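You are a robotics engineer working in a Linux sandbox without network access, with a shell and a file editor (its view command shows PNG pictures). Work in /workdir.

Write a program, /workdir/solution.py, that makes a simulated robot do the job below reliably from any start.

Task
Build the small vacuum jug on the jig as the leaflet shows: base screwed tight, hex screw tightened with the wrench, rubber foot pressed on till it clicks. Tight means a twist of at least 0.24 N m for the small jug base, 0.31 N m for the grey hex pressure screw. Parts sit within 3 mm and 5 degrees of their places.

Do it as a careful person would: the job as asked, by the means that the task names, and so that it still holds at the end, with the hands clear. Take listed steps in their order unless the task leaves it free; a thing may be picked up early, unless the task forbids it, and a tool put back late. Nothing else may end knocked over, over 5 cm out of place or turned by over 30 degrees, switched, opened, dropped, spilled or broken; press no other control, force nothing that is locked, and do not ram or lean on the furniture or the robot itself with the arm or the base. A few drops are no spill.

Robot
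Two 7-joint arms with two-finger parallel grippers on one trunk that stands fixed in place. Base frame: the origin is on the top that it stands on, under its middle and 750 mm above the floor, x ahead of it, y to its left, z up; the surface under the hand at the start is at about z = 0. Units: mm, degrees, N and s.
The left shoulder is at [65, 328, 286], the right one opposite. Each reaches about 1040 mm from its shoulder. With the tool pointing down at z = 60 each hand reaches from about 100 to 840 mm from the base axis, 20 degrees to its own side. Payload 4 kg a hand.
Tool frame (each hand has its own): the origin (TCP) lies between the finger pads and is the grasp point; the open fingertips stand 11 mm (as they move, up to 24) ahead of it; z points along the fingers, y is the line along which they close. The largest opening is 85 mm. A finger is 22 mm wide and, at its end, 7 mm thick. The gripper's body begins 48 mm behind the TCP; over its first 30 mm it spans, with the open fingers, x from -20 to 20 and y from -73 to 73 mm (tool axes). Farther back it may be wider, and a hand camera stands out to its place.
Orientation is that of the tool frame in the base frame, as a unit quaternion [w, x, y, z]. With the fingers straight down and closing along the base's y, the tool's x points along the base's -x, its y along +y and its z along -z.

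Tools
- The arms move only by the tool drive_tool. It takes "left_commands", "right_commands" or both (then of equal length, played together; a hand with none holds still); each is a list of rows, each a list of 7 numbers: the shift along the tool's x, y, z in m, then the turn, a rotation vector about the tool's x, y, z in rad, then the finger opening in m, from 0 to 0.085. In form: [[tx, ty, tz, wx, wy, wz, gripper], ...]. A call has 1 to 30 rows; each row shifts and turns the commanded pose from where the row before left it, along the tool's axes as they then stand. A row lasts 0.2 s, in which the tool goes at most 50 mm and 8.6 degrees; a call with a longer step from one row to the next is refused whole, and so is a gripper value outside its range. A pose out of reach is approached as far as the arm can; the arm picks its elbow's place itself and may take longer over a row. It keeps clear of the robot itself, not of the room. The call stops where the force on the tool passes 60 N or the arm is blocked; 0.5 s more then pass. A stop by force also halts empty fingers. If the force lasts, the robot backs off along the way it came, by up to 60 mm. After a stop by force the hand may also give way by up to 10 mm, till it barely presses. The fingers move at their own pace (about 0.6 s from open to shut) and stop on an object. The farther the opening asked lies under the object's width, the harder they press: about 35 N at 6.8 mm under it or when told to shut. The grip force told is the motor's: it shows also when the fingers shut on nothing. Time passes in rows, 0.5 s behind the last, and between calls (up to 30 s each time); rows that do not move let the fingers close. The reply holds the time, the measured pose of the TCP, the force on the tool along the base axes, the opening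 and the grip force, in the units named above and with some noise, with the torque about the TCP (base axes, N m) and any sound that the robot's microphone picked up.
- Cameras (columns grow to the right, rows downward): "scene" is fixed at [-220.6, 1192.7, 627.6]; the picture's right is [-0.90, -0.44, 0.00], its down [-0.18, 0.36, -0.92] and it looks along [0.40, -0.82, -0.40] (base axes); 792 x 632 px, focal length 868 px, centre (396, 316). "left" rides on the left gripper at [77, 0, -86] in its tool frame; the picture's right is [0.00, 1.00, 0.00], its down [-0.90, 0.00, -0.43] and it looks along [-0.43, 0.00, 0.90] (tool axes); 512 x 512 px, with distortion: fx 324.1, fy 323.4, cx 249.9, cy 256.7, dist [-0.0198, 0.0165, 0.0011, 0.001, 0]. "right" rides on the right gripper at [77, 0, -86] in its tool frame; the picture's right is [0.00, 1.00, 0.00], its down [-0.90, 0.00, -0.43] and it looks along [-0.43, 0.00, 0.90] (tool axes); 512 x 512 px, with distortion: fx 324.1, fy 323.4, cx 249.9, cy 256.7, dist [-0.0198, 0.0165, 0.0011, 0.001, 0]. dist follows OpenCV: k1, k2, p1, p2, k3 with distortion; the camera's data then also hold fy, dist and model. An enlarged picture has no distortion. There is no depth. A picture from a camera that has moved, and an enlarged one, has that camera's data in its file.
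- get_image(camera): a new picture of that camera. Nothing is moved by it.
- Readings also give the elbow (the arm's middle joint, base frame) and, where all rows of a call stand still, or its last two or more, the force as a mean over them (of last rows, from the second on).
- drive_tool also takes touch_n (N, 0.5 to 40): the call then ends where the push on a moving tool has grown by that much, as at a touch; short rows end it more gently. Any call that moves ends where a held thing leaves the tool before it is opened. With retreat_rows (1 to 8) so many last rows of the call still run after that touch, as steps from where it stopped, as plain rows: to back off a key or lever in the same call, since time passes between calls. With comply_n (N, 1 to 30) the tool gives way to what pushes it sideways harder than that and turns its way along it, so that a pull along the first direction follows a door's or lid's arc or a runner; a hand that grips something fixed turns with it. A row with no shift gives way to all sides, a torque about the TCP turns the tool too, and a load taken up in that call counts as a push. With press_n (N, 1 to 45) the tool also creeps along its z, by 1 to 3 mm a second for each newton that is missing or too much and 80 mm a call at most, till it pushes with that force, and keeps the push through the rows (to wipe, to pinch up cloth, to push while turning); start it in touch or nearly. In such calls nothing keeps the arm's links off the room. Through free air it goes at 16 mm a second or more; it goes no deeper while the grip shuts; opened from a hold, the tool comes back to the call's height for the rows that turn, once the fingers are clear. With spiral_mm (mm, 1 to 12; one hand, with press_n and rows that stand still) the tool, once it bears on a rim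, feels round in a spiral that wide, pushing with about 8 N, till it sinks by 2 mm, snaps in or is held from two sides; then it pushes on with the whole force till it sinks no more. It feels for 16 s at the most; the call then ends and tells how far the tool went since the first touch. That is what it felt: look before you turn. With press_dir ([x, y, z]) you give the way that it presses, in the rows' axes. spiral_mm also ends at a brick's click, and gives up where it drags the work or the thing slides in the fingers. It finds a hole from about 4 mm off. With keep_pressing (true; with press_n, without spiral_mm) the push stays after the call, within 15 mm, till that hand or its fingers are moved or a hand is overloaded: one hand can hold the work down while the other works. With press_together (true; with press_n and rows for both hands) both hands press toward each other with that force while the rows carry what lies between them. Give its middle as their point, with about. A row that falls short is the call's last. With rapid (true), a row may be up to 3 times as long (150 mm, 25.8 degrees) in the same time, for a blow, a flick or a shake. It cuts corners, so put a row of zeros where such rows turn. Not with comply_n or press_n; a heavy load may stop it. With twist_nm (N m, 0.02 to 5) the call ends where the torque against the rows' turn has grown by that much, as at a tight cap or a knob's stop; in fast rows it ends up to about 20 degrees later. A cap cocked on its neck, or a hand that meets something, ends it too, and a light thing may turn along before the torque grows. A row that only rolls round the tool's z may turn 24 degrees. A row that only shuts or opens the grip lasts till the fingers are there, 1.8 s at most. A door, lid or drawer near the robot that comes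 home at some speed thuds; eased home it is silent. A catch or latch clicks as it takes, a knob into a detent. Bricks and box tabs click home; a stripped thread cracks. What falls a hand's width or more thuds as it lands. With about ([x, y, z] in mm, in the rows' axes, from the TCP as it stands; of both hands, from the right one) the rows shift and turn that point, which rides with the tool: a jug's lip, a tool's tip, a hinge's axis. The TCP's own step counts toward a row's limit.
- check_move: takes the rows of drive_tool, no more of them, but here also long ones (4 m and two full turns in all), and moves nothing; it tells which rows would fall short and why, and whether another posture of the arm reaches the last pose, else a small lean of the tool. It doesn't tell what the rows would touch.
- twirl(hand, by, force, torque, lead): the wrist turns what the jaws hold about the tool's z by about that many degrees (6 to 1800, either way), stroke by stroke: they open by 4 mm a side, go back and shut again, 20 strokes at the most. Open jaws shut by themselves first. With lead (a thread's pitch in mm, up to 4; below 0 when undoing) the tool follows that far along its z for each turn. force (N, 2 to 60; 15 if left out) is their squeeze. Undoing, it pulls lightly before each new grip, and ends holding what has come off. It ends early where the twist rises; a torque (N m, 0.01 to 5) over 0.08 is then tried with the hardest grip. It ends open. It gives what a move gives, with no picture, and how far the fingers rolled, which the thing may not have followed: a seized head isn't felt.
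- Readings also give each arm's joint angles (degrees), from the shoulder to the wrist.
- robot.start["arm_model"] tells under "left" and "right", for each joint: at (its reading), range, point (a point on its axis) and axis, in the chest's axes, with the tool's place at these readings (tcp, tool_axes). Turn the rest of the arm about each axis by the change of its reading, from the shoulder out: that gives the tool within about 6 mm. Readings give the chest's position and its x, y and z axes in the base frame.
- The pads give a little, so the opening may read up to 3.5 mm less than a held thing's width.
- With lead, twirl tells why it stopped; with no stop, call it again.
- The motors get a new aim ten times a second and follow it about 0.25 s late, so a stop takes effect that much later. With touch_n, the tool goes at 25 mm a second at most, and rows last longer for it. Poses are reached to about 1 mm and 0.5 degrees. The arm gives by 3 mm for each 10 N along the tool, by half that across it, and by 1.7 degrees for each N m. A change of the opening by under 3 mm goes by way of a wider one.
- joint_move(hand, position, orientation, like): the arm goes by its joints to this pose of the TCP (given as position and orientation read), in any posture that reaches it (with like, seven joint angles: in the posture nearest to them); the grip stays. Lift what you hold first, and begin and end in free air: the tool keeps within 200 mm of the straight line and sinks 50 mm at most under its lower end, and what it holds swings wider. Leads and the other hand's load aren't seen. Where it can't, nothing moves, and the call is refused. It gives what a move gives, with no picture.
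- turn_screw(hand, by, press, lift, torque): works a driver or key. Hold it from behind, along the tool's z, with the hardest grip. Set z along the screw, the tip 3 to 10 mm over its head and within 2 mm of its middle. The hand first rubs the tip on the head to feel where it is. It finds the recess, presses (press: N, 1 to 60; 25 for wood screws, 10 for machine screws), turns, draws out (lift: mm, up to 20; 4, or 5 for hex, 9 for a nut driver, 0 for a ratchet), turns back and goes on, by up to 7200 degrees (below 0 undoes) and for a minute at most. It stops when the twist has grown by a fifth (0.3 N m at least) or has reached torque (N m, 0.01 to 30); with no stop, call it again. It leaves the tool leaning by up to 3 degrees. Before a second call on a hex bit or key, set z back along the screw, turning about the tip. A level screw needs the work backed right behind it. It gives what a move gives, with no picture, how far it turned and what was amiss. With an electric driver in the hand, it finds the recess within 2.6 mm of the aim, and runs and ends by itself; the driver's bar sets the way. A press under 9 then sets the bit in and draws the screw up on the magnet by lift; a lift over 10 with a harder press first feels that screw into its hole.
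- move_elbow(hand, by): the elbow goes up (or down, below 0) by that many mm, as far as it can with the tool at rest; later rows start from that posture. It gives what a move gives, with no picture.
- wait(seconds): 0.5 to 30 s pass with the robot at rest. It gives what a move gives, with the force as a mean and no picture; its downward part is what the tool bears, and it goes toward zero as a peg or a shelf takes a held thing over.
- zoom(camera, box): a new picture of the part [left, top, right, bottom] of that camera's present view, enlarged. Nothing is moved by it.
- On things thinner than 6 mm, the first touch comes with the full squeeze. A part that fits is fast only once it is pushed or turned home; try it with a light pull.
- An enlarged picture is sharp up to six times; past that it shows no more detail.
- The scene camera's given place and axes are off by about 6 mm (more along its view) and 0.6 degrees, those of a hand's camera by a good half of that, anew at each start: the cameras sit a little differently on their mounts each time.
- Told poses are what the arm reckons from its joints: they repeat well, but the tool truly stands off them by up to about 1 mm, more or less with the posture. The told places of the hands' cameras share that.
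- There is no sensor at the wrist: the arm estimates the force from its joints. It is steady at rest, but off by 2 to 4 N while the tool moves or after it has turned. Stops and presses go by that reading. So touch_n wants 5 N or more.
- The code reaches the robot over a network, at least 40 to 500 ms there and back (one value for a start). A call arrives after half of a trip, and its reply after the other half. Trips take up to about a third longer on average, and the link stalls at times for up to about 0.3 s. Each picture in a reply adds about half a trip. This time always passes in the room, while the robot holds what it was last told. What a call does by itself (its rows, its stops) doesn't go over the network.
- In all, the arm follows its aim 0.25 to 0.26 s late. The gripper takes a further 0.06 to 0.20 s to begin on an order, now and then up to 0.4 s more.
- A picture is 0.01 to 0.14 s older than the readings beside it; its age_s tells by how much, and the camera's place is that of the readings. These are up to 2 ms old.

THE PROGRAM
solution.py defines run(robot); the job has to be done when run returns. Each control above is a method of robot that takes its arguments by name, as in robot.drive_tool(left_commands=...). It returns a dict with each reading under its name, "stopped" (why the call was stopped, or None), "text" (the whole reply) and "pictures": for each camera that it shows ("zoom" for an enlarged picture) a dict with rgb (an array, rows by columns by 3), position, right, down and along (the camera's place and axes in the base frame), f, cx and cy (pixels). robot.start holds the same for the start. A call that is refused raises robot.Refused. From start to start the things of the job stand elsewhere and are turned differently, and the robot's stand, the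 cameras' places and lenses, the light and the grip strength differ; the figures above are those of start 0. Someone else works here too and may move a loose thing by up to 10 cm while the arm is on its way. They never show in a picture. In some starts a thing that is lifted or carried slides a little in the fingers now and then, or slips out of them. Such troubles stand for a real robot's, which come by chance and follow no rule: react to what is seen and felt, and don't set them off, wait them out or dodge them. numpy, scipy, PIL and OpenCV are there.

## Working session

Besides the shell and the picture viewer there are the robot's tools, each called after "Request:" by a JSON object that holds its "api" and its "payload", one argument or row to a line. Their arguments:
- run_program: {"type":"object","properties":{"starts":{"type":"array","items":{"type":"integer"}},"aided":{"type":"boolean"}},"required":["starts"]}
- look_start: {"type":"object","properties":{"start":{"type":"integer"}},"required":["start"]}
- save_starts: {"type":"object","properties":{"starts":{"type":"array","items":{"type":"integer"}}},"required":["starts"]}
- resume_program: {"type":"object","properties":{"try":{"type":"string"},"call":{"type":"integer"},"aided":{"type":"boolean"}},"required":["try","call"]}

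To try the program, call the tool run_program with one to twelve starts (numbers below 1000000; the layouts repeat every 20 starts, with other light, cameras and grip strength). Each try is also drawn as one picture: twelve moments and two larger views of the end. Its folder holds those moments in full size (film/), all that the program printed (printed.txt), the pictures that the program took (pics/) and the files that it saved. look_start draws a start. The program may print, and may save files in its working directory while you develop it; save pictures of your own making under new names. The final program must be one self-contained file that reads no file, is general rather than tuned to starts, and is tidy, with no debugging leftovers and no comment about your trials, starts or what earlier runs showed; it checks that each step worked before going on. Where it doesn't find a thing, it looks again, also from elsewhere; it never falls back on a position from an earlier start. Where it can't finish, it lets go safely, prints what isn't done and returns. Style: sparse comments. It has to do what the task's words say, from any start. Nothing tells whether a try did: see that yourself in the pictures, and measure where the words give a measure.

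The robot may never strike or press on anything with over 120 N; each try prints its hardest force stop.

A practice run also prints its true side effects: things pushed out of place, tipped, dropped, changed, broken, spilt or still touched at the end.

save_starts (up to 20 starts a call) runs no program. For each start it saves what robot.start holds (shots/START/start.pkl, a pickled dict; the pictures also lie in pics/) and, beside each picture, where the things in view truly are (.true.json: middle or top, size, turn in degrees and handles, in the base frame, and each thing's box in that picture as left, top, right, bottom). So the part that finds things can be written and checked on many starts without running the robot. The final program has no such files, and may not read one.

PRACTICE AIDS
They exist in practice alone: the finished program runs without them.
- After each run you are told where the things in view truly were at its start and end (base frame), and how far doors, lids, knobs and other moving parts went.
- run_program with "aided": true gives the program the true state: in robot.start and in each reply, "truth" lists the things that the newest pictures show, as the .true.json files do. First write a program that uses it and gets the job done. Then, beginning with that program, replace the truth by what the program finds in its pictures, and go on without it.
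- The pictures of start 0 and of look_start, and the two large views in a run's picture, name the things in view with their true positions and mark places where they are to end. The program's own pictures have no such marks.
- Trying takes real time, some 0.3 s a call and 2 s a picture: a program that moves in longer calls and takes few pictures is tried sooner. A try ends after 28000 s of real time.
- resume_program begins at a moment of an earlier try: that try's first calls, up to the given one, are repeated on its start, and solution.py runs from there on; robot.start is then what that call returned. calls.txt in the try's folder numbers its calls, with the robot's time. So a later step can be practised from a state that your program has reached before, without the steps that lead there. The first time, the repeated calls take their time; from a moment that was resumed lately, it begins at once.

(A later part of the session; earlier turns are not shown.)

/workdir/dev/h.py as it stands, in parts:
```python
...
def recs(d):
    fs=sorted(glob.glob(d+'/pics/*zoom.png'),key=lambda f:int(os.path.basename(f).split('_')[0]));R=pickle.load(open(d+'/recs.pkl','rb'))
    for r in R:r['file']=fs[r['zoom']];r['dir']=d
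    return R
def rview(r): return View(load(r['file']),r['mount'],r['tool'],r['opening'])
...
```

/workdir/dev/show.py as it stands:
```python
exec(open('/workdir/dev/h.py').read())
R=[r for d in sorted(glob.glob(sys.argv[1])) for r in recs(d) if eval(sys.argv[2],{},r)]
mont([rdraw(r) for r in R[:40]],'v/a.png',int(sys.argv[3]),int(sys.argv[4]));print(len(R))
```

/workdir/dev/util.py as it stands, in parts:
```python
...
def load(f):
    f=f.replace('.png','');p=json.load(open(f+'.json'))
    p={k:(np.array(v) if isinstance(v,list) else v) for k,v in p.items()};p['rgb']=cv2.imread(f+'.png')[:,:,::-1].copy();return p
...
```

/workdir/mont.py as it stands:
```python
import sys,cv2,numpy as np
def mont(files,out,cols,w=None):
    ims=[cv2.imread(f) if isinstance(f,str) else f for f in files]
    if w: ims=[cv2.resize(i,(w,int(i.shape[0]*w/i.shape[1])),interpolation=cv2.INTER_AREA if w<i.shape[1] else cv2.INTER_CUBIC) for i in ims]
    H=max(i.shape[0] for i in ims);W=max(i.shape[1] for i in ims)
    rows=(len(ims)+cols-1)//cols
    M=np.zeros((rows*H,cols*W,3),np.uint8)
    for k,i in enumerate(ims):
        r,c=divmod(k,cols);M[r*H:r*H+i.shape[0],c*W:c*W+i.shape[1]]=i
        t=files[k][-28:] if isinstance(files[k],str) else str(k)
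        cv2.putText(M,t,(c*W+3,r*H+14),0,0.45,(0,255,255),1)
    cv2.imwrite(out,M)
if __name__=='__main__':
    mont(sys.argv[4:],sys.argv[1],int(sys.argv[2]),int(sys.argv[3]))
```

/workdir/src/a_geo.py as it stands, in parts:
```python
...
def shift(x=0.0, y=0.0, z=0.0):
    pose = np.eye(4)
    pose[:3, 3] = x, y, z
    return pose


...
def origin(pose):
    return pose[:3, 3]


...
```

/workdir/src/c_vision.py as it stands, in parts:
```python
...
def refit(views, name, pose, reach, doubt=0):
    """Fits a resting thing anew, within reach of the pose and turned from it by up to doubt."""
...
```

View /workdir/v/a.png

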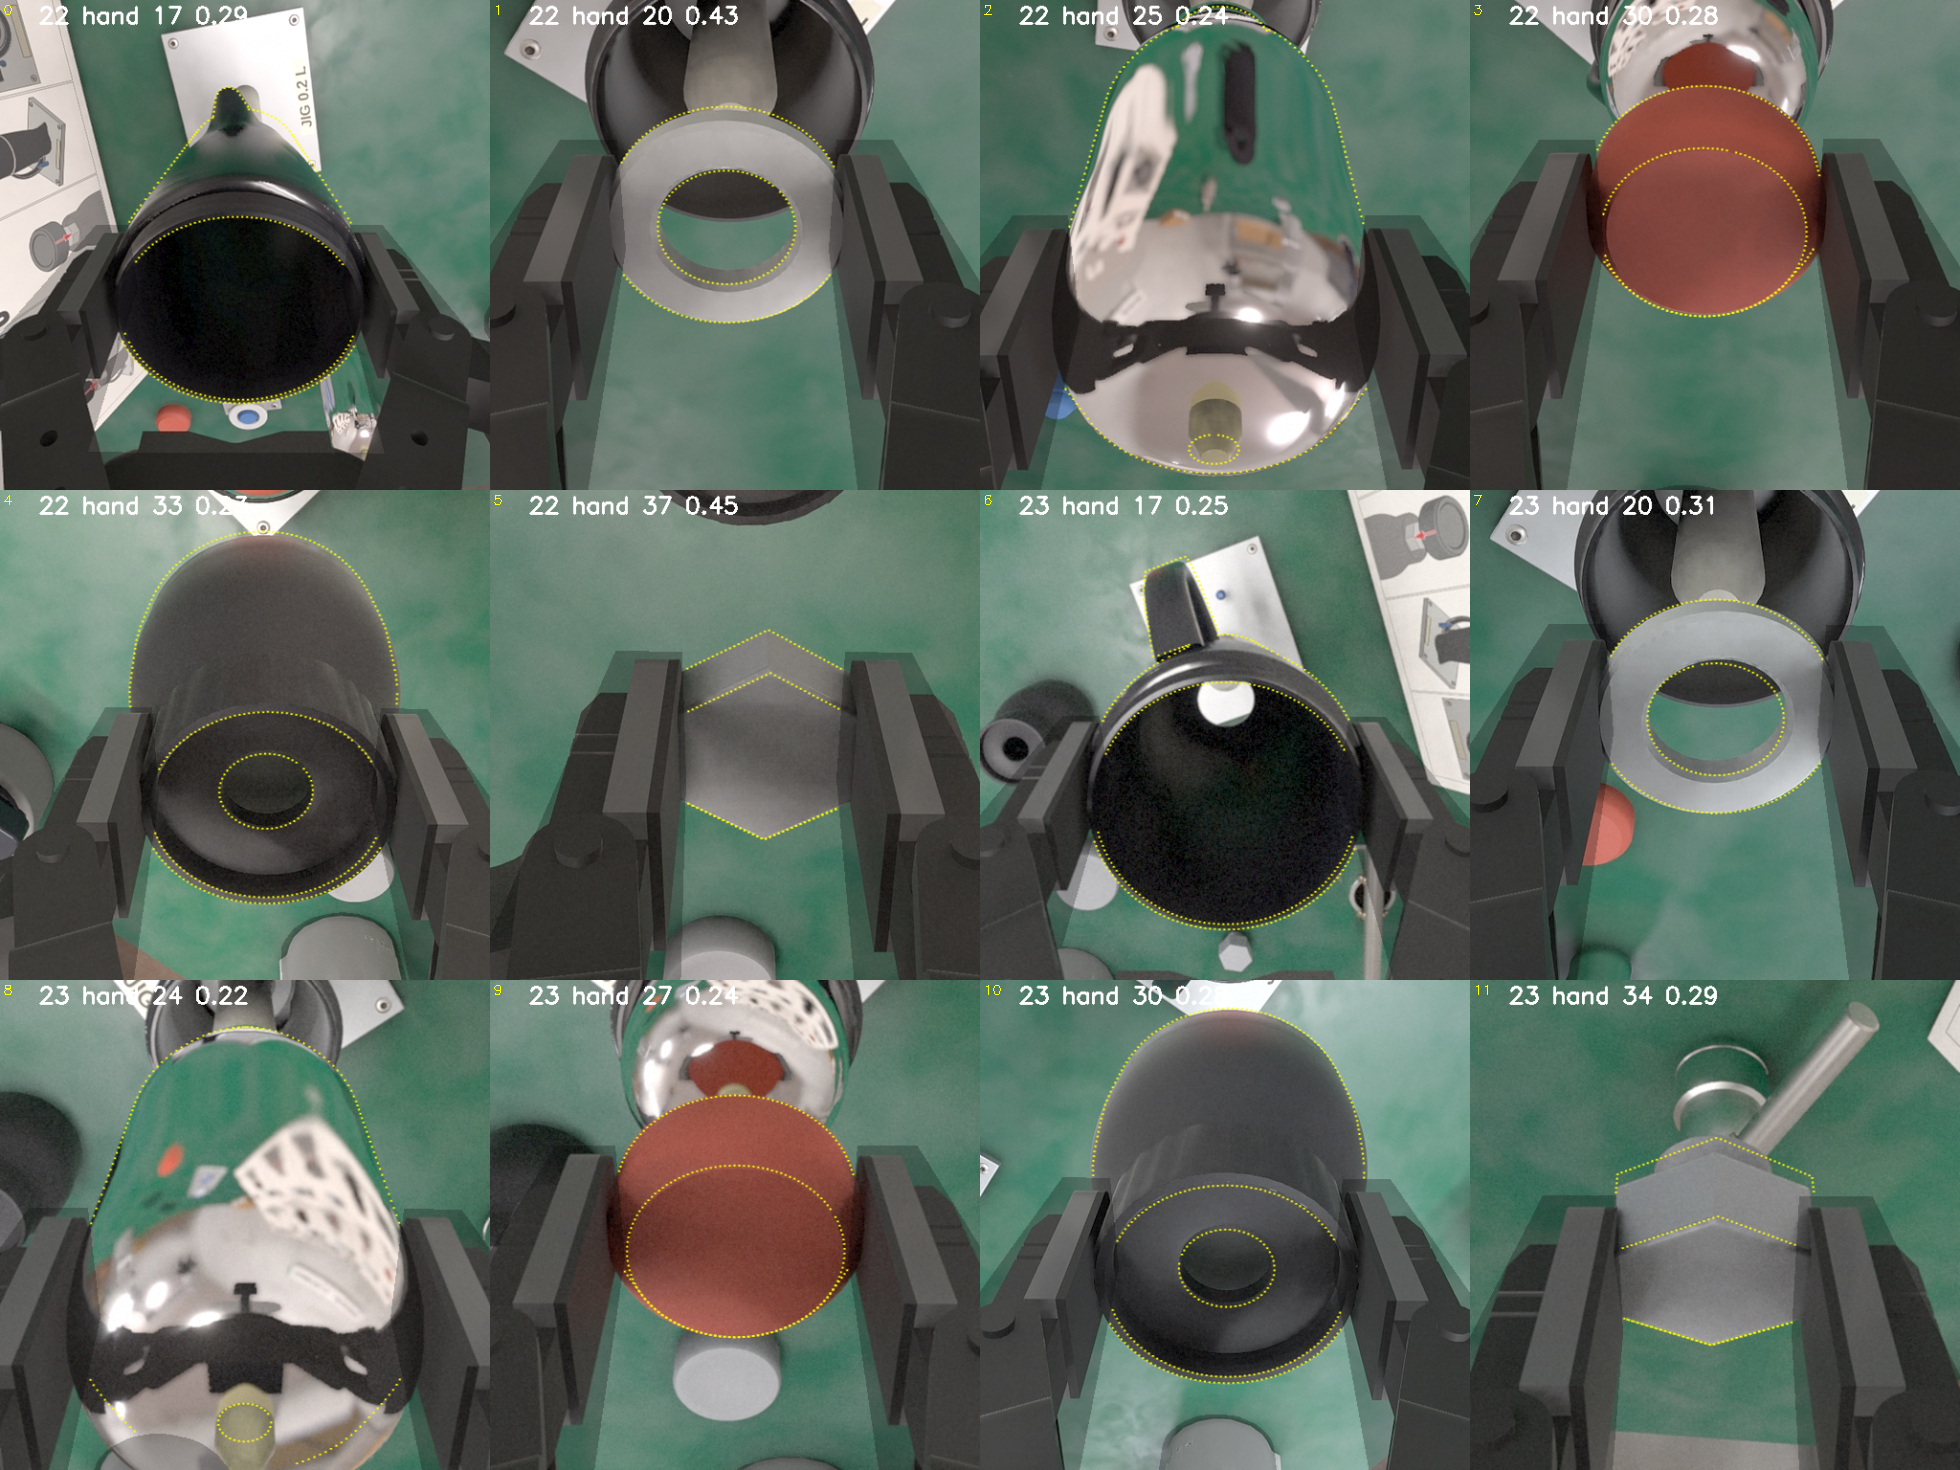

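```bash
cd /workdir && python3 dev/show.py 'runs/019_start2[2349]' "kind=='sight' and name in ('ring','shell') and 5<before[2,3]<30" 6 325; python3 - <<'E'
import pickle
s=pickle.load(open('/workdir/shots/0/start.pkl','rb'))
print([j['range'] for j in s['arm_model']['left']['joints']] if 'joints' in s['arm_model']['left'] else s['arm_model']['left'].keys())
E
```

```text
16
dict_keys(['at', 'range', 'point', 'axis', 'slides', 'tcp', 'tool_axes'])
```

View /workdir/v/a.png

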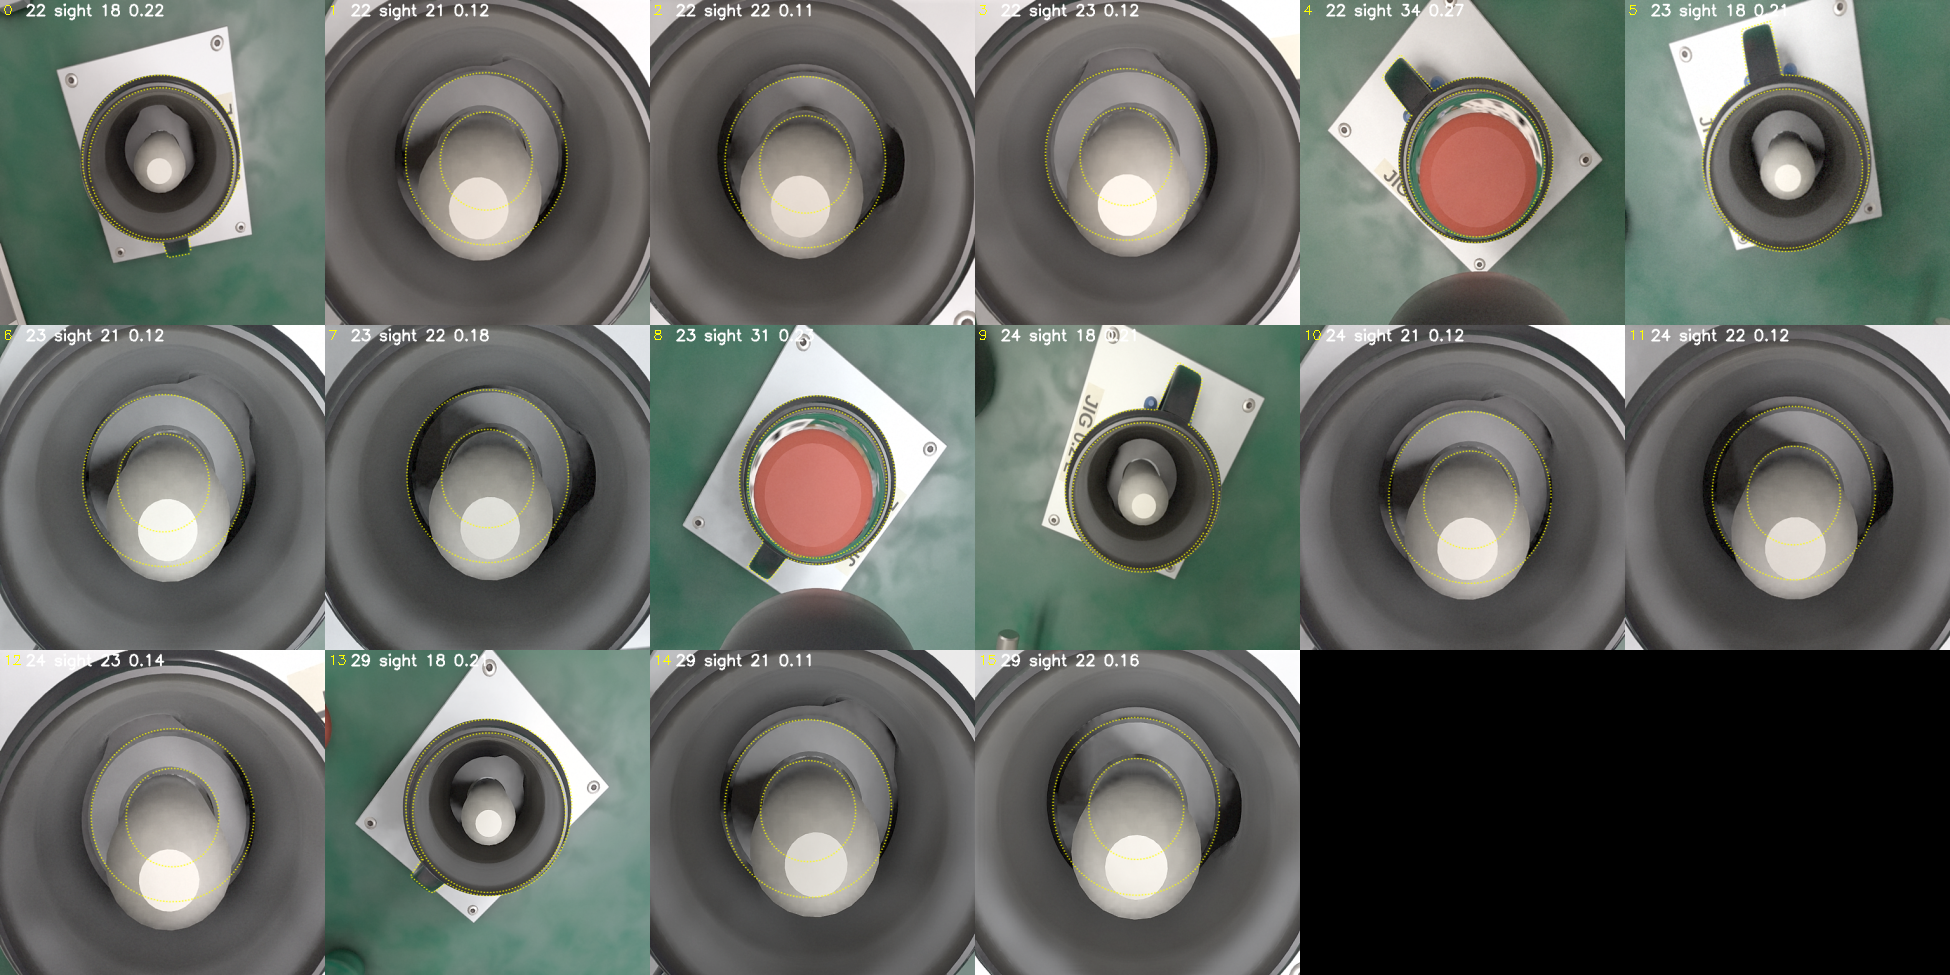

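```bash
cd /workdir && python3 - <<'E'
import pickle
s=pickle.load(open('/workdir/shots/0/start.pkl','rb'))
print(s['arm_model']['left']['range'], s['arm_model']['right']['range'])
exec(open('/workdir/dev/h.py').read())
for d in sorted(glob.glob('runs/019_start2[2349]')):
    for r in recs(d):
        if r['kind']=='sight' and r['name']=='ring' and r['before'][2,3]<30:
            v=rview(r);p=origin(r['before'])
            print(np.array([refit([v],'ring',shift(*p[:2],z),2)[1] for z in range(23,125,6)]))
E
cat dev/util.py; sed -n 1,12p runs/019_start22/calls.txt | cut -c1-200; cat runs/019_start22/printed.txt | cut -c1-400
```

```text
[[-175.0, 175.0], [-126.0, 126.0], [-175.0, 175.0], [2.0, 145.0], [-175.0, 175.0], [-117.0, 117.0], [-175.0, 175.0]] [[-175.0, 175.0], [-126.0, 126.0], [-175.0, 175.0], [2.0, 145.0], [-175.0, 175.0], [-117.0, 117.0], [-175.0, 175.0]]
[0.11 0.12 0.11 0.16 0.07 0.06 0.07 0.06 0.05 0.03 0.05 0.14 0.07 0.06 0.06 0.04 0.02]
[0.11 0.14 0.15 0.14 0.15 0.08 0.09 0.06 0.06 0.04 0.04 0.17 0.08 0.07 0.05 0.05 0.03]
[0.12 0.13 0.09 0.14 0.12 0.07 0.08 0.06 0.06 0.04 0.04 0.13 0.06 0.04 0.05 0.03 0.02]
[0.13 0.11 0.11 0.14 0.13 0.09 0.06 0.06 0.04 0.04 0.07 0.12 0.06 0.07 0.04 0.03 0.03]
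[0.19 0.12 0.1  0.19 0.09 0.09 0.11 0.05 0.04 0.03 0.04 0.13 0.07 0.06 0.05 0.04 0.05]
[0.12 0.14 0.12 0.11 0.16 0.07 0.06 0.06 0.06 0.04 0.06 0.13 0.08 0.08 0.07 0.05 0.03]
[0.11 0.1  0.16 0.17 0.11 0.1  0.1  0.05 0.06 0.04 0.05 0.13 0.1  0.08 0.06 0.06 0.04]
[0.15 0.17 0.09 0.16 0.06 0.06 0.05 0.05 0.04 0.06 0.03 0.11 0.07 0.05 0.03 0.04 0.03]
[0.11 0.1  0.11 0.18 0.14 0.09 0.06 0.05 0.06 0.05 0.07 0.13 0.08 0.05 0.05 0.02 0.02]
[0.15 0.12 0.08 0.21 0.1  0.11 0.05 0.04 0.06 0.04 0.04 0.13 0.1  0.07 0.05 0.06 0.06]
import json,pickle,numpy as np,cv2,glob,os
def load(f):
    f=f.replace('.png','');p=json.load(open(f+'.json'))
    p={k:(np.array(v) if isinstance(v,list) else v) for k,v in p.items()};p['rgb']=cv2.imread(f+'.png')[:,:,::-1].copy();return p
def ray(p,u,v): return p['along']+p['right']*(u-p['cx'])/p['f']+p['down']*(v-p['cy'])/p.get('fy',p['f'])
def onz(p,u,v,z): d=ray(p,u,v);return p['position']+d*(z-p['position'][2])/d[2]
def tri(obs):
    A=np.zeros((3,3));b=np.zeros(3)
    for p,u,v in obs:
        d=ray(p,u,v);d/=np.linalg.norm(d);M=np.eye(3)-np.outer(d,d);A+=M;b+=M@p['position']
    return np.linalg.solve(A,b)
SH={'small jug shell':'shell','small seal ring':'ring','small glass liner':'liner','red rubber cushion':'cushion','small jug base':'base','grey hex pressure screw':'screw','grey rubber foot':'foot','bench socket wrench':'wrench','leaflet':'leaflet'}
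def true0(s):
    return {SH.get(o['name'],o['name']):o for o in json.load(open(f'/workdir/shots/{s}/pics/000_scene.true.json'))['things']}
def truths(d):
    T={SH.get(k,k):v for k,v in json.load(open(d+'/truth.json')).items()};out={}
    for k,t in T.items():
        c=np.array(t['centre'],float);a=np.radians(t['yaw'])
        if k=='shell': c[:2]+=11*np.array([np.cos(a),np.sin(a)])
        out[k]=np.array([c[0],c[1],t['yaw'],t['tilt']])
    out['jig']=np.r_[out['ring'][:2]-[60,346],0,0]
    return out
1 0.8 s drive_tool
2 8.7 s joint_move
3 9.9 s drive_tool
4 18.2 s joint_move
5 24.3 s drive_tool
6 25.1 s drive_tool
7 25.2 s zoom
8 28.0 s drive_tool
9 28.1 s zoom
10 30.8 s drive_tool
11 30.9 s zoom
12 33.6 s drive_tool
in build
    self.set_down(self.pick("wrench", lambda arm: [home @ turn(z=180), home]))
                  ~~~~~~~~~^^^^^^^^^^^^^^^^^^^^^^^^^^^^^^^^^^^^^^^^^^^^^^^^^^
  File "solution.py", line 1009, in g
    try: r=f(s,*a,**k)
           ~^^^^^^^^^^
  File "solution.py", line 787, in pick
    raise Trouble(f"the {name} could not be picked up")
<run_path>.Trouble: the wrench could not be picked up

cpu 60 ['search wrench', 'search wrench', 'search wrench', 'search wrench', 'search wrench', 'search wrench', 'search wrench']
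```

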